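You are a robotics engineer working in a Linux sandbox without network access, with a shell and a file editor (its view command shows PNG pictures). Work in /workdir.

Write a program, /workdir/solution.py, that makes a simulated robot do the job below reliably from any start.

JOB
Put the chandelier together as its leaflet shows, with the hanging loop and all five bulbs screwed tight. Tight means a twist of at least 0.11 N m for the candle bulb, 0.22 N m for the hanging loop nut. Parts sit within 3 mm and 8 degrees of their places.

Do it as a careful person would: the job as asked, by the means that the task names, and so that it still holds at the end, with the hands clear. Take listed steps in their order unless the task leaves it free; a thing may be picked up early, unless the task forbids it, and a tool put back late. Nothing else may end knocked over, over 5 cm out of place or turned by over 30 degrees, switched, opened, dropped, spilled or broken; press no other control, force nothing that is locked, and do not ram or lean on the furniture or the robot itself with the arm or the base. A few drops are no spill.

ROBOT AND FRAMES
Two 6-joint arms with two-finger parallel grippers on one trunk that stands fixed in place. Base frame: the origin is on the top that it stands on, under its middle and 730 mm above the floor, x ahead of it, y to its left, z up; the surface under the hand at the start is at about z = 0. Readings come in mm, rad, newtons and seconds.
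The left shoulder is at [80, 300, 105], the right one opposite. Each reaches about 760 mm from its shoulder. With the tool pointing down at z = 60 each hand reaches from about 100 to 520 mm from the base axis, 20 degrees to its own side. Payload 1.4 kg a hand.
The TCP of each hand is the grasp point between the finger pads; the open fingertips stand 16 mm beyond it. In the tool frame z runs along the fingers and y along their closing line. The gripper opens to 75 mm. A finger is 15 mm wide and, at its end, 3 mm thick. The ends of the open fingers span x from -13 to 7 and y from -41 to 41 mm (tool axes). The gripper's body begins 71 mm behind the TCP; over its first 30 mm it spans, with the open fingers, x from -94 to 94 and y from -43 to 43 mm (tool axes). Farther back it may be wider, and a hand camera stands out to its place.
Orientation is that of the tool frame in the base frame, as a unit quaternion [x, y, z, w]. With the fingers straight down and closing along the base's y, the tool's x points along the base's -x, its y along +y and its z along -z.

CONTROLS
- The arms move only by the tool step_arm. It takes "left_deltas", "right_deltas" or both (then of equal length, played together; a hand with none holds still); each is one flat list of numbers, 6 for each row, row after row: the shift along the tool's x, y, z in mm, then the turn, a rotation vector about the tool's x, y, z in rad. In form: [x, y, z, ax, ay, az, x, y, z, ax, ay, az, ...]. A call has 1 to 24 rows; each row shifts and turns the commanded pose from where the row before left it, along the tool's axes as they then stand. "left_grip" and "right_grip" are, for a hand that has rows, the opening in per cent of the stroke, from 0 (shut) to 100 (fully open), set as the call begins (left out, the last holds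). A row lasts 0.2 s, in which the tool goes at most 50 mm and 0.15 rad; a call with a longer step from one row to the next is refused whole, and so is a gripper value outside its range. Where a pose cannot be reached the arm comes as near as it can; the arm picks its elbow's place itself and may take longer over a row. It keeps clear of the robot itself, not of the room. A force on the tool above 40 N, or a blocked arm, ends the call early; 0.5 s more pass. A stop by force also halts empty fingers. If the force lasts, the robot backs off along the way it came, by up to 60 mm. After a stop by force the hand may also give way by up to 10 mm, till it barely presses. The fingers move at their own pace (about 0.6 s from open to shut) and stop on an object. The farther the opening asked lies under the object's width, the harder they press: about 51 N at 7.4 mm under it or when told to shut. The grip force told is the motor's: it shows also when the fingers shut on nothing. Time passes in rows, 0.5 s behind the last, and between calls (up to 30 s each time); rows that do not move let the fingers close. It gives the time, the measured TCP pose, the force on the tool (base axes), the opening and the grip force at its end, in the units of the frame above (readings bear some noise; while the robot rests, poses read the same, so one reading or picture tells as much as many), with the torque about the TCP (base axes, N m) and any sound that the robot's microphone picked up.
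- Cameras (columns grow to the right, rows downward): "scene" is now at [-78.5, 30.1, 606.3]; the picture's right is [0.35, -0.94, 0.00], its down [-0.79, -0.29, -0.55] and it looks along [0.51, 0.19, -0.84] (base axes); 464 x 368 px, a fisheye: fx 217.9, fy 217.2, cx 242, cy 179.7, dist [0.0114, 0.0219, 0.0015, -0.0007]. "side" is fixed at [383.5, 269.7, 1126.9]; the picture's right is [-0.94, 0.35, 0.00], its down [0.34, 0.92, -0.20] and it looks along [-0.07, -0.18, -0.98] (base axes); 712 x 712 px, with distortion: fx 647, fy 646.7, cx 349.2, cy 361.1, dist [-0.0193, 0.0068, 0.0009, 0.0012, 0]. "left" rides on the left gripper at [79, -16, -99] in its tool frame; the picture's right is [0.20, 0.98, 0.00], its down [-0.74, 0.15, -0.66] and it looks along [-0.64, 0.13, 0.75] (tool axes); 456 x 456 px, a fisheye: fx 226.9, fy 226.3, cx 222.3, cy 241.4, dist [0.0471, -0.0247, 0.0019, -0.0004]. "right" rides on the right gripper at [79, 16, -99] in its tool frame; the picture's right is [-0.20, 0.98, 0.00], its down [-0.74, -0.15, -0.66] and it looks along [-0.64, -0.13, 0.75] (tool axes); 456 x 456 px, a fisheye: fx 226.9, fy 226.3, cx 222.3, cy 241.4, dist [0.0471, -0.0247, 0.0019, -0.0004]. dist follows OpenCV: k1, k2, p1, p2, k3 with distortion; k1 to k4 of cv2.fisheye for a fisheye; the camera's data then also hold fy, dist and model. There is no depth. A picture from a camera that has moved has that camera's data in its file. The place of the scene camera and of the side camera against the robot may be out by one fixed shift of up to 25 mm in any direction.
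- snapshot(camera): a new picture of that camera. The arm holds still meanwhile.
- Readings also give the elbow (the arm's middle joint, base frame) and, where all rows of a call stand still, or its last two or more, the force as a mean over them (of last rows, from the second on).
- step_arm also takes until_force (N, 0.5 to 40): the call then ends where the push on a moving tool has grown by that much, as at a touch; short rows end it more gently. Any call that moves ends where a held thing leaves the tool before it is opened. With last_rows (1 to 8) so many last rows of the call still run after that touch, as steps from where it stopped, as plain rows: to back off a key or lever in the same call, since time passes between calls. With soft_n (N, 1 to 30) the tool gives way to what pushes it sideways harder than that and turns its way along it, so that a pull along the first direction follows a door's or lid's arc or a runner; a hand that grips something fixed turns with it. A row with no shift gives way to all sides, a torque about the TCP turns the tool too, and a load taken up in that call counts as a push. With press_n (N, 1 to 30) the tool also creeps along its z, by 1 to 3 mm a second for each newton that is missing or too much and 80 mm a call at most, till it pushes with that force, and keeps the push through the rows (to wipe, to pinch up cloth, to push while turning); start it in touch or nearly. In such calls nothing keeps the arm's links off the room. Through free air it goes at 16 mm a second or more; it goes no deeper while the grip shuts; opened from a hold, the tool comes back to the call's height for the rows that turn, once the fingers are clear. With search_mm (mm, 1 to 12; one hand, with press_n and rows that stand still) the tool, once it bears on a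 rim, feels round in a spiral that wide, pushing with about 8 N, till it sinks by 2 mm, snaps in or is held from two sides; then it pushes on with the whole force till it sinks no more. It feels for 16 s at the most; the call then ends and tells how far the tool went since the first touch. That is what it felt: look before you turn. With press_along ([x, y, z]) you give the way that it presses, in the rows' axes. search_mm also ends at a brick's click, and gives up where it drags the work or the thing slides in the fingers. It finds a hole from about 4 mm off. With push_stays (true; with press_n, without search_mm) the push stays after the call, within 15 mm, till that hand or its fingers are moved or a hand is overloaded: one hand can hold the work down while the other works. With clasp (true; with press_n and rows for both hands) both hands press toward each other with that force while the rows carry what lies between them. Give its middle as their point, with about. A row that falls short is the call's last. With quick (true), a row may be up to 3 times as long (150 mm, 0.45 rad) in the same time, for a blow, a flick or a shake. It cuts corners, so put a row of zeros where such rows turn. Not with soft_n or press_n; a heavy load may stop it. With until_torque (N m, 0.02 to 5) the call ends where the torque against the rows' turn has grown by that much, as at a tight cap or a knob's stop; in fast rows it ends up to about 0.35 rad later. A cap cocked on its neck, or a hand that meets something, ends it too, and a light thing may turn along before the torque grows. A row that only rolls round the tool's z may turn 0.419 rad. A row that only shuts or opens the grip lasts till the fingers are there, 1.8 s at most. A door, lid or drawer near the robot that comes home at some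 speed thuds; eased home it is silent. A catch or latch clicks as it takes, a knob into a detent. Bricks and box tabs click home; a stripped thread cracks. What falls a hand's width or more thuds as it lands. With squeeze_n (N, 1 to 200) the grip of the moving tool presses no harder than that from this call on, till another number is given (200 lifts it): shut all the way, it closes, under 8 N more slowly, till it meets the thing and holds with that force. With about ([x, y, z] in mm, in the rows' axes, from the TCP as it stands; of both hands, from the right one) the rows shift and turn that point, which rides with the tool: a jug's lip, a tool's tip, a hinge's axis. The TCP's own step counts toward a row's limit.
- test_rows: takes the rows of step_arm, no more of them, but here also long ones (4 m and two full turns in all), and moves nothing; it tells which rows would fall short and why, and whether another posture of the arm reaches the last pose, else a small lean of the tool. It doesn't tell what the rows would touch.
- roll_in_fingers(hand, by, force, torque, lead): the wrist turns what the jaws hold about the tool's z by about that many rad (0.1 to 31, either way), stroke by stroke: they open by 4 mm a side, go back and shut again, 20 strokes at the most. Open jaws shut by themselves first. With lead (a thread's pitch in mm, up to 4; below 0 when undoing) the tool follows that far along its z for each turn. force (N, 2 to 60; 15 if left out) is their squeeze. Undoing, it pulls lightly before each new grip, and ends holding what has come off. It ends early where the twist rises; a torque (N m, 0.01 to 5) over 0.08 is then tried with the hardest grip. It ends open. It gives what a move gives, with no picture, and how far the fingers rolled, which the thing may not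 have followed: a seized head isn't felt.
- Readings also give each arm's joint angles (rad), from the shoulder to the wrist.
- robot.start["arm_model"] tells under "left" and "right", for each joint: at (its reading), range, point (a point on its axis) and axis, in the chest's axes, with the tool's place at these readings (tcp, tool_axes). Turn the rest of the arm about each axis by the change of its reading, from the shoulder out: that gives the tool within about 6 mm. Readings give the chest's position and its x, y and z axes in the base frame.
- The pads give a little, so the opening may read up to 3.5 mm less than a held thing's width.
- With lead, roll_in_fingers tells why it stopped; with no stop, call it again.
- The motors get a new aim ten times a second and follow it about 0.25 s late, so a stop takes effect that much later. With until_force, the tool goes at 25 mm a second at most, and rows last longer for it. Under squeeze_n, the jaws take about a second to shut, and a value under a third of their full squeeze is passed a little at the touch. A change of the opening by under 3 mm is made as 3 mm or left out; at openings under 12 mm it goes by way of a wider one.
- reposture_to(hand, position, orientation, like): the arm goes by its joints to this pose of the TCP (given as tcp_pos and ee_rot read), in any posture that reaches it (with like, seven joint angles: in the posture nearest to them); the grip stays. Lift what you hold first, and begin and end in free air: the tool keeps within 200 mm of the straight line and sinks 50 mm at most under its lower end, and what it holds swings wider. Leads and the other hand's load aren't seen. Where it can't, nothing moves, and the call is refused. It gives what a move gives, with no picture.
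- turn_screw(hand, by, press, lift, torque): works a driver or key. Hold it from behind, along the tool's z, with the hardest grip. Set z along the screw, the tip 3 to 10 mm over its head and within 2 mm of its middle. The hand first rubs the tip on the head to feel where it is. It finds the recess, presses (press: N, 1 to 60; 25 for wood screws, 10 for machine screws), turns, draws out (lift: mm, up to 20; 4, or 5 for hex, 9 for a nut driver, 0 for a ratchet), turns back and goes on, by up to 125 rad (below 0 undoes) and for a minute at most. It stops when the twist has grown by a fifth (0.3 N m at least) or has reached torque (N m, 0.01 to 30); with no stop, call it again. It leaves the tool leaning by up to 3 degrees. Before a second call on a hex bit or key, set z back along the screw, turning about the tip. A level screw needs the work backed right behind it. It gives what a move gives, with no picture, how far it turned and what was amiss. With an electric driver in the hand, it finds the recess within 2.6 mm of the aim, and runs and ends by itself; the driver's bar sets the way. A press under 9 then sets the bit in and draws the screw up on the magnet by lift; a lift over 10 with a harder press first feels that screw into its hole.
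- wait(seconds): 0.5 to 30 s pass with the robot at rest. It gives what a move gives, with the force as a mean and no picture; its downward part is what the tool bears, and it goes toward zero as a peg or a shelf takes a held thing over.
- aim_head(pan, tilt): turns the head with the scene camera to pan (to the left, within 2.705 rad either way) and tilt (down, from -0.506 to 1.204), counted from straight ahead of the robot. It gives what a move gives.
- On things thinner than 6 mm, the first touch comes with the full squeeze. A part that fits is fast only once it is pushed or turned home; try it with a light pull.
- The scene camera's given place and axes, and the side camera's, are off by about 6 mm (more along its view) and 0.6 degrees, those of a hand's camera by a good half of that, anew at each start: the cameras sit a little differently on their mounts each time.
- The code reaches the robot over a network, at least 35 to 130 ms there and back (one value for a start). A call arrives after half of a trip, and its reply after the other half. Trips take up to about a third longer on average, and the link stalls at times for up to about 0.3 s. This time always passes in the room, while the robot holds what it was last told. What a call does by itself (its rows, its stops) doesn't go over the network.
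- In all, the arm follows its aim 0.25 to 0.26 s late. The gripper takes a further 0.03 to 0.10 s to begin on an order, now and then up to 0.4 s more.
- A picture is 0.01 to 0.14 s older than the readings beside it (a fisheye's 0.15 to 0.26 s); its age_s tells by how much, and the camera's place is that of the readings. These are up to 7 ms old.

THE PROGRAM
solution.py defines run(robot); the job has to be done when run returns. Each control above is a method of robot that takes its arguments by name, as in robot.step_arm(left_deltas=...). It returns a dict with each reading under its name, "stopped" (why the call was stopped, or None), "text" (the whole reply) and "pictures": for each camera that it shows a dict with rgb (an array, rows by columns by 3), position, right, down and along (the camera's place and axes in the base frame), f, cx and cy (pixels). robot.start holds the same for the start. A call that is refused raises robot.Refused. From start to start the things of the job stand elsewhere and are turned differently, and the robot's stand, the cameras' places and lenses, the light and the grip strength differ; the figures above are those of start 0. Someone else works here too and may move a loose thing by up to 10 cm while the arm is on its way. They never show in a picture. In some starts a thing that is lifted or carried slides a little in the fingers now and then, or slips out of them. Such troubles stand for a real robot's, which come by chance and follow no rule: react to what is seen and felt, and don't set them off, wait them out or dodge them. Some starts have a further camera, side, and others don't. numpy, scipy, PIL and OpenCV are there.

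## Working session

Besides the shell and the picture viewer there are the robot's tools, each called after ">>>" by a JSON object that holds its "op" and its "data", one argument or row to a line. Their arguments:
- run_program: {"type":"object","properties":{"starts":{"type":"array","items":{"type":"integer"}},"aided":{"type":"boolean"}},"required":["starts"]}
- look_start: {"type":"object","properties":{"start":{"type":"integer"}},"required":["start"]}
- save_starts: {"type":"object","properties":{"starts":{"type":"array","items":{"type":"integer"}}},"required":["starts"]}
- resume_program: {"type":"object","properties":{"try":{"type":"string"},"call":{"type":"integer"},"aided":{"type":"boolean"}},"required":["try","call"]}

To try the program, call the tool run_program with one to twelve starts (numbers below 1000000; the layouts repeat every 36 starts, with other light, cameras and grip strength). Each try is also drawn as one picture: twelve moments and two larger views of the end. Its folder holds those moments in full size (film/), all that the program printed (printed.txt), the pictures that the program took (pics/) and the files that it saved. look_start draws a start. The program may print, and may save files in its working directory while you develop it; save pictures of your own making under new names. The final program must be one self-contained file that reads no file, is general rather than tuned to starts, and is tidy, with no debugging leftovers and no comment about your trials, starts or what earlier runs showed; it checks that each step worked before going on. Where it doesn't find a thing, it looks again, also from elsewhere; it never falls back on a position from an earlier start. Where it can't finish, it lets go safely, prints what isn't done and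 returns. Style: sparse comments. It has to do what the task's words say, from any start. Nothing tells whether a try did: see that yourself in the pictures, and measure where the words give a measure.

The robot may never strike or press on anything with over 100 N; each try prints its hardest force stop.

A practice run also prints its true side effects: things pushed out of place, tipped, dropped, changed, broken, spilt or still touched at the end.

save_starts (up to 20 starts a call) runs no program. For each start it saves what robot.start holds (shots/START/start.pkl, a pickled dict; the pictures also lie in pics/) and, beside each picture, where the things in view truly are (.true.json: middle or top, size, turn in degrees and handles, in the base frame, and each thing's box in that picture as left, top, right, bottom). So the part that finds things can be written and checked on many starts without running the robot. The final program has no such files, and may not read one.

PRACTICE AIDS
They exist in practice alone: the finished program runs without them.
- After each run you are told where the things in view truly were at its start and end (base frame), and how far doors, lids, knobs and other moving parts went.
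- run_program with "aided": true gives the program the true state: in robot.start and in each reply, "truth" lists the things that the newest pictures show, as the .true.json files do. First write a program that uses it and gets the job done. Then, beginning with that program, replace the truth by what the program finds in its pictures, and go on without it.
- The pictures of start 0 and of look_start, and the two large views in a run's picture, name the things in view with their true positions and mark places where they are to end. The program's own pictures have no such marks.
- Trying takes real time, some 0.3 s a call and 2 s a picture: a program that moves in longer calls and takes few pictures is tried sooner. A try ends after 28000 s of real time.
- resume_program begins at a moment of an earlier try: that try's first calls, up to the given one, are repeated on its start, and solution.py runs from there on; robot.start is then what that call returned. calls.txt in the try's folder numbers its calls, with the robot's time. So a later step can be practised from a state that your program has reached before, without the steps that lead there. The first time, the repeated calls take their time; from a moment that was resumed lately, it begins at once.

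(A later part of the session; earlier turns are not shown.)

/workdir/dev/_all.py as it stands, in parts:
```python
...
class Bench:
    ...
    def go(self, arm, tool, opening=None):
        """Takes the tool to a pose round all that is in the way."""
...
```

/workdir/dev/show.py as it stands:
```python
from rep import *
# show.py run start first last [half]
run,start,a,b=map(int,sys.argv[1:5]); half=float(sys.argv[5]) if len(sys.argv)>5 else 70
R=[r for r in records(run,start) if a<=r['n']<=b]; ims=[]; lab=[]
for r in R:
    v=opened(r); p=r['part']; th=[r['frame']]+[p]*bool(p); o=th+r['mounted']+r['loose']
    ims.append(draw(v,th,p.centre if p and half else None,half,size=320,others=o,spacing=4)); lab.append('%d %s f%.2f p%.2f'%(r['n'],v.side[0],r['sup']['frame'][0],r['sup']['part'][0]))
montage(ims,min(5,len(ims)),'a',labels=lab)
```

```bash
cd /workdir; ls runs/020_start5 | head -20; sed -n 1,90p runs/020_start5/printed.txt | cut -c1-170; du -sh runs; df -h . | tail -1
```

```text
calls.txt
ck_342.pkl
ck_54.pkl
film
film.png
moves.txt
pics
printed.txt
solution.py
texts.txt
views.pkl
[54 96s] found {}
[54 96s] checkpoint SEAT 0 foot cpu 22
[58 119s] inspect foot 0.51 [ 0.46  0.15  0.51 -0.03  0.03  1.57] 0.34
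[58 119s] PICK foot left 2.78 direct 0 [ 193.1  -215.62   20.62] 52.50
[61 130s] take 14 [-0.2  -0.15 -1.    0.03  0.01  0.  ]
[63 133s] retry part (0.22 83) (0.41 90)
[63 133s] take 0 [ 1.69  0.58  0.21 -0.02 -0.01 -0.  ]
[65 134s] retry part (0.24 75) (0.39 75)
[65 134s] grasp error [-0.22 -1.03  0.67 -0.01 -0.   -0.  ]
[66 137s] width 52.20 54
[68 139s] in hand [ 0.9  -0.13  0.11 -0.    0.01 -0.  ]
[68 139s] put on 1.37 release 23.60
[71 150s] watch 170.00
[73 150s] enter [  1.93  -3.69 -14.54] [-10.68 -21.49] [377.07 111.99   1.26]
[76 152s] enter [-0.1  -2.73 -5.12] [ -0.61 -13.33] [377.09 111.98   1.26]
[79 153s] enter [ 0.11 -1.49 -3.15] [ -0.97 -13.27] [377.11 111.99   1.26]
[82 155s] enter [ 0.17 -1.74 -2.63] [ 3.41 -9.03] [377.14 112.     1.26]
[85 156s] enter [-0.34 -0.87 -3.12] [-3.28 -1.16] [377.15 112.     1.26]
[88 158s] enter [-0.44 -0.96 -3.29] [-2.6  -0.42] [377.17 112.     1.26]
[91 159s] enter [-0.44 -0.95 -3.31] [-2.57 -0.23] [377.19 112.01   1.26]
[94 161s] enter [-0.44 -0.96 -3.31] [-2.51 -0.2 ] [377.21 112.01   1.26]
[97 162s] enter [-0.44 -0.96 -3.3 ] [-2.55 -0.2 ] [377.22 112.02   1.26]
[100 164s] enter [-0.44 -0.97 -3.29] [-2.69 -0.18] [377.24 112.02   1.26]
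[103 165s] enter [-0.43 -0.98 -3.29] [-2.75 -0.32] [377.25 112.02   1.26]
[106 167s] enter [-0.43 -0.98 -3.28] [-2.82 -0.38] [377.27 112.03   1.26]
[109 168s] enter [-0.43 -0.99 -3.28] [-2.83 -0.42] [377.28 112.03   1.26]
[112 170s] enter [-0.43 -0.99 -3.27] [-2.86 -0.49] [377.29 112.04   1.26]
[115 171s] enter [-0.43 -0.99 -3.27] [-2.85 -0.55] [377.3  112.04   1.26]
[118 173s] enter [-0.43 -1.   -3.26] [-2.91 -0.7 ] [377.31 112.04   1.26]
[121 174s] enter [-0.43 -1.   -3.26] [-2.89 -0.81] [377.32 112.04   1.26]
[124 176s] enter [-0.43 -1.   -3.26] [-2.94 -0.88] [377.33 112.05   1.26]
[127 177s] enter [-0.43 -1.01 -3.25] [-2.97 -0.95] [377.34 112.05   1.26]
[130 179s] enter [-0.43 -1.01 -3.24] [-3.02 -1.02] [377.35 112.05   1.26]
[133 180s] enter [-0.42 -1.01 -3.24] [-3.1  -1.05] [377.36 112.05   1.26]
[136 182s] enter [-0.42 -1.02 -3.24] [-3.11 -1.03] [377.37 112.06   1.26]
[139 183s] enter [-0.42 -1.01 -3.23] [-3.15 -1.06] [377.37 112.06   1.26]
[142 185s] enter [-0.42 -1.01 -3.23] [-3.18 -1.09] [377.38 112.06   1.26]
[145 186s] enter [-0.42 -1.02 -3.23] [-3.22 -1.14] [377.39 112.06   1.26]
[148 188s] enter [-0.42 -1.02 -3.23] [-3.25 -1.17] [377.4  112.06   1.26]
[151 189s] enter [-0.42 -1.02 -3.22] [-3.34 -1.14] [377.4  112.06   1.26]
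[154 191s] enter [-0.42 -1.03 -3.22] [-3.33 -1.14] [377.41 112.07   1.26]
[157 192s] enter [-0.42 -1.03 -3.22] [-3.33 -1.13] [377.42 112.07   1.26]
[160 194s] enter [-0.41 -1.03 -3.22] [-3.27 -1.19] [377.42 112.07   1.26]
foot: it doesn't go in
[161 195s] TROUBLE it doesn't go in
[162 197s] put on 2.07 release 0.00
[168 207s] put down [ 3.22  0.15 -0.15  0.01 -0.    2.1 ]
[176 227s] find on 0.01 [-0.55 -1.32 85.07  0.01 -0.04  0.  ]
[225 322s] inspect foot 0.47 [ 0.04  0.39  0.58  0.02  0.01 -2.84] 0.60
[225 322s] PICK foot left 2.80 direct 0 [242.38 -39.76  20.81] 52.50
[229 335s] take 14 [ 0.37 -0.22 -0.86 -0.01 -0.01  0.  ]
[231 338s] take 0 [-0.19  0.05  0.17  0.    0.    0.  ]
[233 339s] grasp error [-1.66 -1.37  0.37 -0.   -0.   -0.01]
[235 340s] grasp error [-1.55 -0.36 -0.19  0.   -0.   -0.01]
[237 342s] grasp error [-0.3  -0.27  0.67 -0.    0.   -0.  ]
[238 344s] width 53.20 54
[240 346s] in hand [ 0.63 -0.23  0.59 -0.    0.01  0.  ]
[240 346s] put on 1.42 release 23.60
[242 355s] watch 170.00
[244 355s] enter [  4.39  -1.95 -16.77] [ -2.4  -22.55] [376.9  112.01   1.26]
[246 356s] retry 0 (0.41 471) (0.69 469) (0.23 237) (0.37 232)
[247 356s] enter [ 0.73 -1.24 -5.18] [-2.25 -6.67] [376.9  112.     1.26]
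[250 358s] enter [ 0.23 -0.96 -2.5 ] [-2.96 -6.8 ] [376.9  111.99   1.26]
[253 360s] enter [ 0.34 -0.92 -2.18] [-2.5  -6.53] [376.9  111.99   1.26]
[256 361s] enter [ 0.22 -1.1  -2.08] [-0.73 -6.06] [376.91 112.     1.26]
[259 363s] enter [ 0.25 -1.03 -2.1 ] [ 0.12 -5.16] [376.91 112.     1.26]
[262 364s] enter [ 0.24 -1.05 -2.11] [ 0.75 -4.47] [376.92 111.99   1.26]
[265 366s] enter [ 0.23 -1.05 -2.12] [ 1.11 -3.9 ] [376.92 112.     1.26]
[268 367s] enter [ 0.22 -1.05 -2.13] [ 1.34 -3.3 ] [376.92 111.99   1.26]
[271 369s] enter [ 0.21 -1.04 -2.13] [ 1.48 -2.82] [376.93 111.99   1.26]
[274 370s] enter [ 0.2  -1.04 -2.13] [ 1.68 -2.57] [376.93 112.     1.26]
[277 372s] enter [ 0.2  -1.04 -2.13] [ 1.75 -2.3 ] [376.93 111.99   1.26]
[280 373s] enter [ 0.19 -1.04 -2.13] [ 1.75 -2.03] [376.94 112.     1.26]
[283 375s] enter [ 0.19 -1.04 -2.13] [ 1.74 -1.89] [376.94 112.     1.26]
[286 376s] enter [ 0.18 -1.04 -2.13] [ 1.73 -1.69] [376.94 112.     1.26]
[289 378s] enter [ 0.18 -1.03 -2.13] [ 1.7  -1.57] [376.94 112.     1.26]
[292 379s] enter [ 0.17 -1.03 -2.12] [ 1.74 -1.39] [376.95 112.     1.26]
[295 381s] enter [ 0.17 -1.02 -2.12] [ 1.8  -1.25] [376.95 112.     1.26]
[298 382s] enter [ 0.17 -1.02 -2.11] [ 1.83 -1.09] [376.95 112.     1.26]
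[301 384s] enter [ 0.17 -1.02 -2.11] [ 1.95 -1.08] [376.95 111.99   1.26]
[304 385s] enter [ 0.18 -1.01 -2.11] [ 1.97 -0.93] [376.96 111.99   1.26]
[307 387s] enter [ 0.18 -1.01 -2.1 ] [ 1.95 -0.98] [376.96 111.99   1.26]
[310 388s] enter [ 0.17 -1.01 -2.09] [ 1.93 -1.01] [376.96 111.99   1.26]
[313 390s] enter [ 0.18 -1.   -2.09] [ 1.83 -0.99] [376.96 111.99   1.26]
[316 392s] enter [ 0.18 -1.   -2.09] [ 1.82 -0.86] [376.97 111.99   1.26]
[319 393s] enter [ 0.18 -1.01 -2.09] [ 1.83 -0.89] [376.97 111.99   1.26]
[322 394s] enter [ 0.18 -1.01 -2.09] [ 1.74 -0.96] [376.97 111.99   1.26]
[325 396s] enter [ 0.18 -1.   -2.08] [ 1.64 -0.93] [376.97 111.99   1.26]
[328 397s] enter [ 0.18 -1.   -2.08] [ 1.67 -0.89] [376.97 111.99   1.26]
[331 399s] enter [ 0.18 -1.01 -2.08] [ 1.68 -0.9 ] [376.97 111.99   1.26]
2.1G	runs
/dev/vda        252G  3.8G   78G   5% /
```

```bash
cd /workdir; sed -n 1,32p runs/020_start5/moves.txt | cut -c1-230 | tail -22; grep -n "^ 2[4-5][0-9] " runs/020_start5/moves.txt | cut -c1-240
```

```text
  18 r v42 F| q  0.91 -0.26 -0.03 -0.51 -0.35 -1.20 | go   473    56  -151   145  -209 -2382 | miss     0     1    -4    -2    -7     4 | lag     6    13   -16    24   -13   -14 | band  6  6 17 23 16 13 | mm [ 1.2 -0.3  1.3] [0.0,
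  20 r v40 F| q -0.26 -0.49  0.10 -0.33 -0.01 -0.00 | go -1165  -223   133   176   348  1192 | miss   -11   -10    13    -5     9    -2 | lag    -2    -5    11    26    12    14 | band  6  6 17 23 16 13 | mm [-1.5 -0.5 -1.7] [3.2,
  21 l v42 F| q -1.03 -0.27  0.28 -0.21 -0.01 -0.01 | go -1305   216   178   115   -22   -26 | miss    -4     1     0     4     1    -2 | lag    -7    13    19    21   -21   -13 | band  9  7 19 23 20 14 | mm [-0.9  0.6 -0.2] [2.1,
  23 l v42 F| q -0.34 -0.16  0.22 -0.13 -0.01 -0.02 | go   701   115   -59    68     3    -7 | miss    -4    -0     2     2     3   -25 | lag    10    15   -21    22    17     7 | band  8  7 19 22 21 14 | mm [-0.6  1.1 -0.4] [-4.6
  25 l v42 F| q  0.35 -0.15  0.21 -0.13  0.00 -0.01 | go   691     9    -8    -6    14    40 | miss     7    -4     8   -10    -3     3 | lag     6    19   -24   -11    22    13 | band  9  7 20 22 21 14 | mm [ 0.2  1.  -1.4] [-4.1
  27 l v42 F| q  0.95 -0.16  0.21 -0.13  0.01  0.00 | go   596     1    -9     4     8     6 | miss     6    15   -11     3    -5     3 | lag     6     0   -10    20    26    11 | band  8  7 21 22 21 14 | mm [ 1.2  2.1 -0.4] [1.1,
  29 l v42 F| q  0.35  0.21 -0.20 -0.32  0.00 -0.00 | go  -609   355  -397  -186    -4   -11 | miss    -1    -2    -0    -5    -6     0 | lag    -8    23   -20   -19   -14   -14 | band  8  7 21 22 21 14 | mm [ 1.7 -0.9  0.9] [-7.6
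  31 l v42 F| q -0.17  0.11 -0.14 -0.40 -0.01 -0.01 | go  -517  -106    67   -76    -4    -0 | miss     6    -1     2    -3    -3    -7 | lag   -11   -20    20   -19   -18    -8 | band  8  7 21 21 21 14 | mm [ 0.6  1.7 -0.2] [6.9,
  33 l v42 F| q  0.04  0.08  0.01 -0.59  0.06 -1.39 | go   207   -30   143  -193    76 -1374 | miss    -6     6    -9     7     2     8 | lag    12   -24    25   -24    20   -18 | band  8  7 20 21 21 14 | mm [ 0.6 -2.1 -0.1] [6.6,
  35 l v42 F| q  0.02 -0.21  0.20 -0.32 -0.07  1.31 | go   -11  -292   200   268  -139  2693 | miss    -2    -1     1     0     0    -7 | lag    -9   -15    21    22   -21    18 | band  9  8 21 22 21 15 | mm [-0.7 -0.5 -0.2] [4.6,
  37 l v40 F| q  0.26 -0.49  0.09 -0.32  0.00 -0.01 | go   243  -284  -107    -3    70 -1308 | miss    19    -5     2     1   -12    -9 | lag     2    -8   -22   -22    27   -12 | band  9  7 21 22 21 16 | mm [-1.7  2.1  0.3] [0.5,
  38 r v42 F| q  1.01 -0.27  0.27 -0.21  0.02  0.03 | go  1274   229   162   126    21    38 | miss    -7     1    -3     3    15    13 | lag     9    11    17    22     8     8 | band  5  5 15 24 15 13 | mm [-0.4  0.4  0.7] [0.7,
  40 r v42 F| q  0.33 -0.15  0.21 -0.14  0.01  0.02 | go  -673   116   -54    68   -31   -30 | miss     1     1    -3     3    -6    -6 | lag    -7    13   -14    22   -11   -10 | band  6  5 16 23 13 12 | mm [ 0.2 -0.5  0.7] [-4.8
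  42 r v42 F| q -0.35 -0.14  0.21 -0.14 -0.00 -0.00 | go  -678     2     4    -4    -5   -14 | miss    -8    -0     0    -2    -8   -10 | lag    -3    14    15   -21    -6    -7 | band  6  5 15 23 13 11 | mm [-0.5 -2.5 -0.1] [0.5,
  44 r v42 F| q -0.95 -0.15  0.21 -0.14 -0.01 -0.02 | go  -585    -9     3     1    -2    -5 | miss    -1    -2     0    -2   -10   -13 | lag    -6   -12    15    25    -4     0 | band  5  5 15 23 13 10 | mm [-0.9 -0.9  0.3] [3.1,
  46 r v42 F| q -0.35  0.23 -0.21 -0.32 -0.01 -0.00 | go   595   379  -420  -179    17    31 | miss     3    -1    -2     2     7    -2 | lag     5    22   -14   -24     9    11 | band  6  5 15 23 13 10 | mm [0.7 2.3 1. ] [-7.0, 2
  48 r v42 F| q  0.16  0.12 -0.15 -0.40  0.01  0.01 | go   511  -104    68   -85     4     9 | miss     2    -2     6    -4     8     6 | lag     5   -19    12   -21     5     6 | band  5  5 15 23 12 11 | mm [-0.4  1.6 -1. ] [7.0,
  50 r v42 F| q -0.05  0.09 -0.00 -0.59 -0.07  1.38 | go  -208   -33   141  -190   -81  1375 | miss     4    -3     0    -1     3    -1 | lag    -8   -18    14   -22   -13    11 | band  5  5 14 23 12 11 | mm [0.2 2.1 1.2] [6.8, 1.
  52 r v42 F| q -0.03 -0.19  0.19 -0.33  0.07 -1.32 | go    15  -287   201   268   131 -2698 | miss    -0     0    -2    -1   -10    13 | lag     6   -13    16    23    17   -17 | band  6  5 14 22 12 11 | mm [ 0.2 -1.7  0. ] [5.1,
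  54 r v40 F| q -0.26 -0.48  0.10 -0.33 -0.01 -0.00 | go  -231  -287   -97    -4   -67  1301 | miss    -5    -8     9     0     5    -2 | lag    -4    -4   -19   -23   -16    13 | band  6  5 15 23 13 12 | mm [-2.1  0.3 -1.3] [0.5,
  55 r v42 F| q  0.29 -0.37  0.78 -0.61 -0.13 -0.55 | go   561   119   679  -281  -125  -544 | miss    -3    -2    -0    -1    -2     3 | lag     7    10    16   -22   -13   -14 | band  6  4 16 23 14 13 | mm [ 0.5 -0.8  0.3] [-0.1
  57 r v42 F| q  0.19 -0.37  0.77 -0.42 -0.24 -1.43 | go   -93    -4    -5   186  -118  -883 | miss    -2    -0     2     3     2     2 | lag    -6    -8   -18    21   -15   -14 | band  6  4 16 22 14 13 | mm [-1.2 -0.3 -0.4] [0.5,
111: 241 l v30 F| q -0.55 -0.23  0.17 -0.84  0.05  0.04 | go   661  -162  -622   710  -313  -261 | miss     5   -10    12     6   -12    11 | lag     5    21   -26    19   -15     9 | band  6  7 20 22 21 13 | mm [-3.5  1.5 -2.5] [-4.4, 1.5,
112: 242 r v40 F| q  0.68  0.33 -0.40 -0.78  0.03  0.01 | go   934   812  -491  -450    37    18 | miss     2     6    -4     6    -2     8 | lag     8    21   -14   -29    17    11 | band  8  5 16 26 16 14 | mm [-0.2  0.3 -2.2] [-4.1, -3.5
113: 245 l v15 F| q -0.55 -0.25  0.25 -0.90  0.04  0.05 | go    -4   -12    63   -73     9    -5 | miss     1     2     1    10     2     7 | lag    -8   -18    21   -26    17   -16 | band  6  8 22 21 19 12 | mm [-1.1  1.3 -2.6] [5.5, -2.4,
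114: 248 l v12 F| q -0.55 -0.25  0.26 -0.91  0.05  0.05 | go    -2     0    13   -15     0     0 | miss     4    -1    -2     3     0     0 | lag   -10   -16    23   -23    17   -12 | band  6  9 22 22 19 13 | mm [0.3 1.4 0.7] [6.0, -1.2, 4.
115: 251 l v12 F| q -0.55 -0.25  0.26 -0.91  0.05  0.05 | go    -2     0     0    -3     0     0 | miss     1    -1     3     0    -0     0 | lag    -8   -16    20   -22    17   -12 | band  6  9 22 22 19 13 | mm [-0.3  0.5 -0.6] [4.7, -1.5,
116: 254 l v12 F| q -0.55 -0.25  0.26 -0.91  0.05  0.05 | go    -2     0     0    -4     0     0 | miss     4    -1     2     1    -0     0 | lag   -11   -16    20   -23    17   -12 | band  6  9 22 22 19 13 | mm [ 0.2  1.7 -0.8] [4.9, -1.7,
117: 257 l v12 F| q -0.55 -0.25  0.26 -0.91  0.05  0.05 | go    -2     0     0    -3     0     0 | miss     3    -1     2     2     0     0 | lag   -10   -16    20   -24    17   -12 | band  6  9 22 22 19 13 | mm [-0.1  1.4 -0.6] [5.3, -1.2,
```

```bash
cd /workdir; cat > dev/t46.py <<'E'
import glob,numpy as np,re,sys
np.set_printoptions(precision=1,suppress=True,linewidth=170)
R=[]
for f in sorted(glob.glob('/workdir/runs/0*/moves.txt')):
    if int(f.split('/')[3][:3])<int(sys.argv[1]): continue
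    prev={}
    for l in open(f):
        p=l.split('|'); h=p[0].split(); side=h[1]
        try: q,go,miss,lag,band=[np.array(x.split()[1:7],float) for x in p[1:6]]
        except: continue
        if len(band)<6: continue
        speed=float(re.search(r'v\s*(\d+)',p[0]).group(1)); free='F' in p[0]
        if side in prev and speed==12:
            for j in range(6):
                if go[j]: w=np.sign(go[j]); R.append((j,abs(go[j]),(go[j]+miss[j])*w,prev[side][j]*w,lag[j]*w,band[j],free))
        prev[side]=lag
R=np.array(R); print(len(R))
for j in range(6):
    r=R[R[:,0]==j]; cmd=r[:,4]-r[:,3]+r[:,2]
    taut=r[:,3]>0.6*r[:,5]; rev=r[:,3]<0
    print('joint',j,'n',len(r))
    for name,m in (('taut',taut),('rev',rev)):
        for lo,hi in ((0,3),(3,6),(6,12),(12,50)):
            k=m&(r[:,1]>lo)&(r[:,1]<=hi)
            if k.sum()>2: print('  ',name,lo,hi,'n',k.sum(),'go %.1f got %.1f±%.1f cmd %.1f lag0 %.1f lag1 %.1f±%.1f band %.1f'%(r[k,1].mean(),r[k,2].mean(),(r[k,2]-r[k,1]).std(),cmd[k].mean(),r[k,3].mean(),r[k,4].mean(),(r[k,4]-r[k,5]).std(),r[k,5].mean()), 'got-cmd sd %.1f'%(r[k,2]-cmd[k]).std())
E
python3 dev/t46.py 14
```

```text
822
joint 0 n 133
   taut 0 3 n 76 go 2.5 got -0.0±2.1 cmd -0.1 lag0 10.3 lag1 10.3±1.6 band 7.1 got-cmd sd 1.1
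   taut 3 6 n 13 go 4.7 got 3.2±1.7 cmd 2.9 lag0 10.6 lag1 10.4±1.3 band 7.9 got-cmd sd 1.1
   taut 6 12 n 10 go 9.3 got 8.5±4.1 cmd 7.5 lag0 11.8 lag1 10.8±3.0 band 8.9 got-cmd sd 2.3
   taut 12 50 n 13 go 20.8 got 12.5±6.6 cmd 13.9 lag0 17.1 lag1 18.5±5.9 band 9.5 got-cmd sd 5.2
   rev 3 6 n 6 go 5.3 got 5.5±4.1 cmd 20.8 lag0 -5.8 lag1 9.5±3.1 band 7.7 got-cmd sd 5.2
   rev 6 12 n 4 go 9.2 got 12.5±2.2 cmd 24.8 lag0 -5.2 lag1 7.0±3.0 band 7.8 got-cmd sd 3.5
   rev 12 50 n 7 go 17.9 got 17.7±5.6 cmd 38.9 lag0 -9.1 lag1 12.0±5.3 band 11.1 got-cmd sd 4.4
joint 1 n 148
   taut 0 3 n 47 go 2.9 got 1.4±2.1 cmd 1.4 lag0 29.7 lag1 29.7±2.7 band 10.0 got-cmd sd 1.7
   taut 3 6 n 44 go 5.0 got 2.6±2.7 cmd 3.1 lag0 29.6 lag1 30.1±5.0 band 8.0 got-cmd sd 3.3
   taut 6 12 n 18 go 8.9 got 5.4±3.3 cmd 4.7 lag0 30.0 lag1 29.3±6.5 band 7.8 got-cmd sd 2.4
   taut 12 50 n 19 go 25.5 got 15.1±8.2 cmd 19.2 lag0 34.6 lag1 38.7±8.4 band 10.1 got-cmd sd 11.4
   rev 3 6 n 8 go 5.2 got 7.8±5.3 cmd 52.1 lag0 -21.9 lag1 22.5±6.4 band 9.5 got-cmd sd 10.3
   rev 6 12 n 4 go 8.8 got 7.8±7.4 cmd 57.5 lag0 -24.5 lag1 25.2±12.8 band 8.5 got-cmd sd 17.3
joint 2 n 140
   taut 0 3 n 13 go 2.9 got 4.5±5.2 cmd 2.8 lag0 19.8 lag1 18.2±5.1 band 19.7 got-cmd sd 4.5
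   taut 3 6 n 54 go 4.3 got 3.6±5.6 cmd 2.9 lag0 20.5 lag1 19.8±5.5 band 18.7 got-cmd sd 5.2
   taut 6 12 n 15 go 9.7 got 9.6±5.9 cmd 10.1 lag0 19.3 lag1 19.7±4.5 band 19.1 got-cmd sd 5.6
   taut 12 50 n 20 go 24.2 got 16.6±18.0 cmd 12.9 lag0 32.1 lag1 28.4±16.4 band 19.8 got-cmd sd 7.1
   rev 12 50 n 3 go 22.7 got 56.0±17.0 cmd 65.3 lag0 -27.0 lag1 -17.7±16.6 band 15.3 got-cmd sd 8.0
joint 3 n 139
   taut 0 3 n 33 go 2.9 got 2.2±1.5 cmd 2.3 lag0 22.9 lag1 23.0±1.8 band 22.4 got-cmd sd 2.0
   taut 3 6 n 15 go 5.1 got 6.8±5.1 cmd 5.5 lag0 22.3 lag1 20.9±5.2 band 22.7 got-cmd sd 4.7
   taut 6 12 n 21 go 9.6 got 6.9±13.9 cmd 5.7 lag0 26.8 lag1 25.6±13.2 band 22.3 got-cmd sd 6.6
   taut 12 50 n 20 go 23.2 got 13.2±14.8 cmd 10.1 lag0 35.9 lag1 32.7±14.7 band 22.8 got-cmd sd 6.4
   rev 3 6 n 3 go 6.0 got 4.3±3.7 cmd 43.0 lag0 -16.0 lag1 22.7±3.3 band 21.3 got-cmd sd 8.2
   rev 6 12 n 3 go 10.0 got 7.0±3.7 cmd 49.3 lag0 -17.3 lag1 25.0±3.7 band 21.7 got-cmd sd 5.3
joint 4 n 94
   taut 3 6 n 22 go 5.4 got 1.2±3.2 cmd 2.4 lag0 24.1 lag1 25.3±3.0 band 21.2 got-cmd sd 3.7
   taut 6 12 n 22 go 9.7 got 9.0±4.8 cmd 8.0 lag0 20.0 lag1 19.1±4.6 band 18.1 got-cmd sd 4.1
   taut 12 50 n 29 go 26.8 got 20.1±11.3 cmd 20.4 lag0 26.2 lag1 26.5±11.2 band 20.0 got-cmd sd 4.4
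   rev 6 12 n 4 go 9.8 got 6.5±5.0 cmd 42.0 lag0 -15.2 lag1 20.2±4.9 band 17.2 got-cmd sd 3.8
   rev 12 50 n 13 go 25.5 got 24.5±7.9 cmd 62.8 lag0 -16.9 lag1 21.3±8.0 band 20.5 got-cmd sd 4.6
joint 5 n 168
   taut 0 3 n 9 go 2.4 got 4.4±4.9 cmd 3.0 lag0 14.8 lag1 13.3±4.9 band 15.1 got-cmd sd 3.7
   taut 3 6 n 24 go 4.8 got 4.1±3.9 cmd 3.7 lag0 16.8 lag1 16.4±3.7 band 15.7 got-cmd sd 2.9
   taut 6 12 n 18 go 8.7 got 8.9±4.9 cmd 6.9 lag0 17.2 lag1 15.1±4.5 band 15.6 got-cmd sd 3.6
   taut 12 50 n 42 go 26.6 got 13.2±16.7 cmd 12.0 lag0 31.9 lag1 30.6±16.6 band 17.2 got-cmd sd 12.7
   rev 3 6 n 15 go 4.9 got 6.5±4.9 cmd 33.8 lag0 -12.7 lag1 14.7±4.6 band 16.1 got-cmd sd 4.2
   rev 6 12 n 16 go 9.2 got 9.2±3.9 cmd 37.2 lag0 -12.9 lag1 15.2±3.8 band 15.1 got-cmd sd 3.4
   rev 12 50 n 22 go 23.3 got 23.6±9.9 cmd 54.7 lag0 -15.6 lag1 15.5±9.0 band 15.9 got-cmd sd 4.4
```

```bash
cd /workdir; grep -n "SEAT 16" -A75 runs/020_start8/printed.txt | cut -c1-200
```

```text
214:[371 427s] checkpoint SEAT 16 bulb cpu 81
215-[371 427s] PICK bulb right 4.04 direct 0 [ 146.11 -439.53   17.09] 60.00
216-[372 432s] TEXT stops so far: 3, the hardest at 67 N
217-[373 437s] TEXT stops so far: 3, the hardest at 67 N
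218-[374 437s] take 14 [-0.33  0.22  0.22 -0.01  0.01  0.01]
219-[375 439s] TEXT stops so far: 3, the hardest at 67 N
220-[376 439s] take 0 [ 0.1  -0.08 -0.28 -0.01  0.   -0.  ]
221-[377 440s] TEXT stops so far: 3, the hardest at 67 N
222-[378 440s] grasp error [ 0.71 -2.83 -1.19 -0.02  0.   -0.01]
223-[379 441s] TEXT stops so far: 3, the hardest at 67 N
224-[380 441s] grasp error [ 0.77 -2.69 -1.17 -0.02 -0.01 -0.01]
225-[381 443s] TEXT stops so far: 3, the hardest at 67 N
226-[381 443s] width 33.00 35.00
227-[382 445s] TEXT stops so far: 3, the hardest at 67 N
228-[383 445s] in hand [0.34 0.05 0.59 0.01 0.01 0.  ]
229-[383 445s] put on 0.43 release 8.00
230-[384 451s] TEXT stops so far: 3, the hardest at 67 N
231-[385 454s] TEXT stops so far: 3, the hardest at 67 N
232-[386 457s] TEXT stops so far: 3, the hardest at 67 N
233-[386 457s] watch 170.00
234-[388 457s] enter [  3.43   0.97 -13.07] [ 16.9  -17.44] [ 395.49 -111.66    1.23]
235-[389 459s] TEXT stops so far: 3, the hardest at 67 N
236-[391 459s] enter [ 1.5  -0.22 -7.11] [ 1.44 -3.67] [ 395.52 -111.72    1.23]
237-[392 461s] TEXT stops so far: 3, the hardest at 67 N
238-[393 461s] retry part (0.24 72) (0.63 75)
239-[394 461s] retry part (0.29 114) (0.39 116)
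240-[394 461s] enter [-1.07 -1.81 -3.67] [-87.13  27.07] [ 395.54 -111.71    1.23]
241-[395 464s] TEXT stops so far: 3, the hardest at 67 N
242-[397 464s] enter [ 0.2  -0.34 -1.81] [ -8.6  -15.52] [ 395.55 -111.74    1.23]
243-[398 466s] TEXT stops so far: 3, the hardest at 67 N
244-[400 466s] enter [0.13 0.48 1.83] [ 44.81 -26.77] [ 395.47 -111.26    1.23]
245-[401 467s] TEXT stops so far: 3, the hardest at 67 N
246-[403 467s] enter [-0.41  0.14 -5.11] [10.87  3.86] [ 395.53 -111.35    1.23]
247-[404 469s] TEXT stops so far: 3, the hardest at 67 N
248-[406 469s] enter [-0.77  0.14 -5.32] [12.39  4.09] [ 395.57 -111.38    1.23]
249-[407 470s] TEXT stops so far: 3, the hardest at 67 N
250-[409 470s] enter [ 0.12  0.42 -3.15] [13.3  -3.62] [ 395.59 -111.37    1.23]
251-[410 472s] TEXT stops so far: 3, the hardest at 67 N
252-[412 472s] enter [0.07 0.7  2.54] [0.98 3.95] [ 395.53 -111.68    1.23]
253-[413 476s] TEXT stops so far: 3, the hardest at 67 N
254-[414 480s] TEXT stops so far: 3, the hardest at 67 N
255-[415 480s] stroke True 86/87 height 7.78 dragged -0.03 True [0.07 0.79] [ 395.28 -110.35    1.23] [-0.11, 0.17, 0.13] 33.00
256-[415 480s] regrip right [ 90.  50. 355.]
257-[416 481s] TEXT stops so far: 3, the hardest at 67 N
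258-[417 486s] TEXT stops so far: 3, the hardest at 67 N
259-[418 486s] grasp error [ 0.21 -1.69  1.88 -0.   -0.   -0.  ]
260-[419 487s] TEXT stops so far: 3, the hardest at 67 N
261-[420 487s] retry part (0.20 127) (0.34 124)
262-[420 487s] grasp error [ 0.3   1.25  1.19 -0.02 -0.02 -0.02]
263-[421 489s] TEXT stops so far: 3, the hardest at 67 N
264-[422 489s] grasp error [ 0.6  -0.35 -0.41 -0.03 -0.02 -0.03]
265-[423 491s] TEXT stops so far: 3, the hardest at 67 N
266-[423 491s] width 33.70
267-[424 496s] TEXT stops so far: 3, the hardest at 67 N
268-[425 496s] retry part (0.22 113) (0.24 108)
269-[425 496s] stroke True 91/92 height 6.62 dragged -0.00 False [1.02 1.45] [ 395.69 -111.01    1.23] [-0.35, 0.25, 0.14] 33.30
270-[425 496s] regrip left [130.  55. 315.]
271-[426 497s] TEXT stops so far: 3, the hardest at 67 N
272-[427 498s] TEXT stops so far: 3, the hardest at 67 N
273-[428 500s] TEXT stops so far: 3, the hardest at 67 N
274-[429 504s] TEXT stops so far: 3, the hardest at 67 N
275-[430 509s] TEXT stops so far: 3, the hardest at 67 N
276-[432 511s] TEXT stops so far: 3, the hardest at 67 N
277-[433 511s] retry part (0.22 128) (0.27 133)
278-[434 513s] TEXT stops so far: 3, the hardest at 67 N
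279-[435 513s] retry part (0.14 121) (0.19 127)
280-[435 513s] grasp error [ 1.84  3.13 -0.25 -0.    0.01  0.01]
281-[436 514s] TEXT stops so far: 3, the hardest at 67 N
282-[437 514s] retry part (0.17 126) (0.22 125)
283-[437 514s] grasp error [-0.84 -0.5  -0.38 -0.01  0.    0.  ]
284-[438 517s] TEXT stops so far: 3, the hardest at 67 N
285-[438 517s] width 33.40
286-[439 522s] TEXT stops so far: 3, the hardest at 67 N
287-[440 522s] stroke True 127/128 height 6.13 dragged 0.06 True [0.36 1.26] [ 397.22 -110.02    1.22] [0.17, 0.26, 0.09] 33.40
288-[440 522s] regrip left [135.  55. 320.]
289-[441 524s] TEXT stops so far: 3, the hardest at 67 N
```

```bash
cd /workdir; grep -n "SEAT 15" -A75 runs/020_start7/printed.txt | cut -c1-200
```

```text
162:[461 575s] checkpoint SEAT 15 bulb cpu 97
163-[461 575s] PICK bulb left 4.99 direct 0 [ 365.72 -161.99   29.72] 60.00
164-[465 596s] take 14 [ 0.07 -0.17 -0.91  0.01 -0.    0.  ]
165-[467 598s] take 0 [-0.01  0.13  0.09  0.   -0.   -0.  ]
166-[469 600s] retry part (0.26 134) (0.57 132)
167-[469 600s] grasp error [ 4.53 -3.36  0.06  0.02 -0.01 -0.05]
168-[471 601s] retry part (0.26 133) (0.56 138)
169-[471 601s] grasp error [ 0.92 -2.72  0.52  0.08 -0.01 -0.03]
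170-[473 603s] grasp error [-0.04 -0.83 -0.09  0.04 -0.    0.01]
171-[474 605s] width 31.70 34.00
172-[476 607s] in hand [-1.59 -0.65  0.54  0.01  0.01  0.01]
173-[476 607s] put on 0.90 release 8.00
174-[479 618s] watch 230.00
175-[481 618s] enter [  0.52   0.2  -19.37] [11.71 13.76] [373.06  98.82   0.03]
176-[484 619s] enter [-0.23 -0.24 -7.48] [-1.69  3.92] [373.07  98.82   0.03]
177-[487 620s] enter [-0.61  0.42 -3.37] [-2.93 -6.12] [373.09  98.83   0.03]
178-[490 622s] enter [-0.44  0.13 -2.82] [-3.65 -6.5 ] [373.1   98.82   0.03]
179-[493 625s] enter [-0.11  0.26  2.94] [ 2.24 -1.6 ] [373.31  98.8    0.03]
180-[496 633s] stroke True 68/69 height 7.59 dragged -0.00 True [-0.08  0.1 ] [373.67  99.46   0.03] [0.05, 0.09, 0.11] 30.90
181-[496 633s] regrip left [ 70.  50. 340.]
182-[499 639s] grasp error [ 0.89 -1.77  3.2  -0.   -0.01  0.  ]
183-[501 640s] retry part (0.24 127) (0.35 128)
184-[501 640s] grasp error [ 0.68 -0.27  1.12  0.   -0.    0.  ]
185-[502 643s] width 33.50
186-[504 646s] stroke True 68/69 height 7.26 dragged 0.03 True [-0.55  0.07] [373.99  99.68   0.03] [0.03, 0.13, 0.11] 33.30
187-[504 646s] regrip left [ 70.  50. 340.]
188-[507 652s] grasp error [ 0.11  0.92  2.19 -0.   -0.01  0.01]
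189-[509 653s] retry part (0.23 129) (0.25 129)
190-[509 653s] grasp error [ 0.36  0.65  1.95 -0.   -0.01  0.  ]
191-[510 656s] width 33.30
192-[512 659s] stroke True 68/69 height 6.81 dragged -0.07 True [-0.78  0.22] [373.88  99.15   0.03] [0.13, 0.04, 0.1] 33.50
193-[512 659s] regrip left [75. 30. 10.]
194-[522 674s] grasp error [ 0.7   1.95  0.87  0.   -0.    0.01]
195-[524 675s] grasp error [-0.81 -1.66  0.78 -0.01  0.    0.  ]
196-[525 678s] width 33.30
197-[527 680s] retry part (0.28 113) (0.34 113)
198-[527 680s] stroke True 15/14 height 7.77 dragged -0.12 True [2.67 0.08] [374.99  99.     0.04] [0.09, 0.1, 0.09] 33.30
199-[529 684s] retry part (0.18 105) (0.41 116)
200-[529 684s] stroke True 59/60 height 7.82 dragged -0.11 True [ 0.57 -2.41] [374.61 100.     0.04] [-0.04, 0.06, 0.1] 33.30
201-[529 684s] regrip left [ 70.  50. 340.]
202-[532 689s] retry part (0.29 125) (0.36 132)
203-[532 689s] grasp error [-2.01  0.12 -2.28  0.    0.01 -0.  ]
204-[534 691s] grasp error [-0.55 -0.93 -1.02  0.01 -0.   -0.02]
205-[536 692s] grasp error [ 0.24 -0.19 -0.53  0.01 -0.   -0.01]
206-[537 694s] width 33.30
207-[539 698s] retry part (0.16 101) (0.46 114)
208-[539 698s] stroke True 68/69 height 6.68 dragged -0.03 True [-0.06 -2.07] [374.41  99.87   0.04] [0.12, 0.01, 0.1] 33.30
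209-[539 698s] regrip left [75. 30. 10.]
210-[549 713s] grasp error [ 1.47 -0.1   1.46  0.   -0.01 -0.  ]
211-[551 714s] retry part (0.27 126) (0.29 125)
212-[551 714s] grasp error [-0.14  0.05 -1.94  0.01 -0.   -0.01]
213-[552 717s] width 33.80
214-[554 721s] retry part (0.26 107) (0.26 99)
215-[554 721s] stroke True 68/69 height 5.13 dragged -0.00 False [-0.75 -0.27] [374.72 100.18   0.04] [-0.1, 0.07, 0.13] 33.80
216-[554 721s] regrip left [75. 30. 10.]
217-[557 727s] retry part (0.24 121) (0.28 124)
218-[557 727s] grasp error [ 0.64  0.17 -0.6  -0.    0.    0.  ]
219-[558 730s] width 33.30
220-[560 734s] stroke True 77/78 height 4.65 dragged -0.19 True [-0.47 -0.18] [378.94 101.77   0.04] [-0.11, 0.19, 0.14] 33.30
221-[560 734s] regrip left [ 70.  50. 340.]
222-[563 739s] retry part (0.21 121) (0.34 123)
223-[563 739s] grasp error [-0.63 -1.47 -0.06 -0.   -0.   -0.01]
224-[565 740s] grasp error [-0.07  0.22 -0.51  0.    0.   -0.01]
225-[566 743s] width 33.30
226-[568 746s] retry part (0.12 107) (0.47 123)
227-[568 746s] stroke True 69/69 height 5.05 dragged -0.16 True [-0.13 -1.37] [374.57  99.36   0.04] [0.06, 0.06, 0.1] 33.50
228-[568 746s] regrip left [75. 30. 10.]
229-[577 759s] grasp error [ 1.12  0.55  0.64  0.   -0.01 -0.  ]
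230-[578 762s] width 33.00
231-[580 764s] stroke True 14/14 height 4.03 dragged 0.14 True [-0.48 -0.17] [373.82  99.31   0.04] [0.08, -0.02, 0.12] 33.00
232-[582 768s] retry part (0.28 103) (0.18 112)
233-[582 768s] stroke True 58/60 height 3.64 dragged -0.00 False [-0.48 -0.17] [373.82  99.31   0.04] [-0.09, 0.15, 0.14] 33.00
234-[582 768s] regrip left [ 70.  50. 340.]
235-[585 773s] grasp error [ 0.97  1.77 -0.23  0.   -0.    0.01]
236-[587 774s] grasp error [ 0.1   0.43 -1.14 -0.    0.01  0.  ]
237-[588 777s] width 33.30
```

```bash
cd /workdir; python3 dev/show.py 20 7 493 540 75
```

```text
(no output)
```

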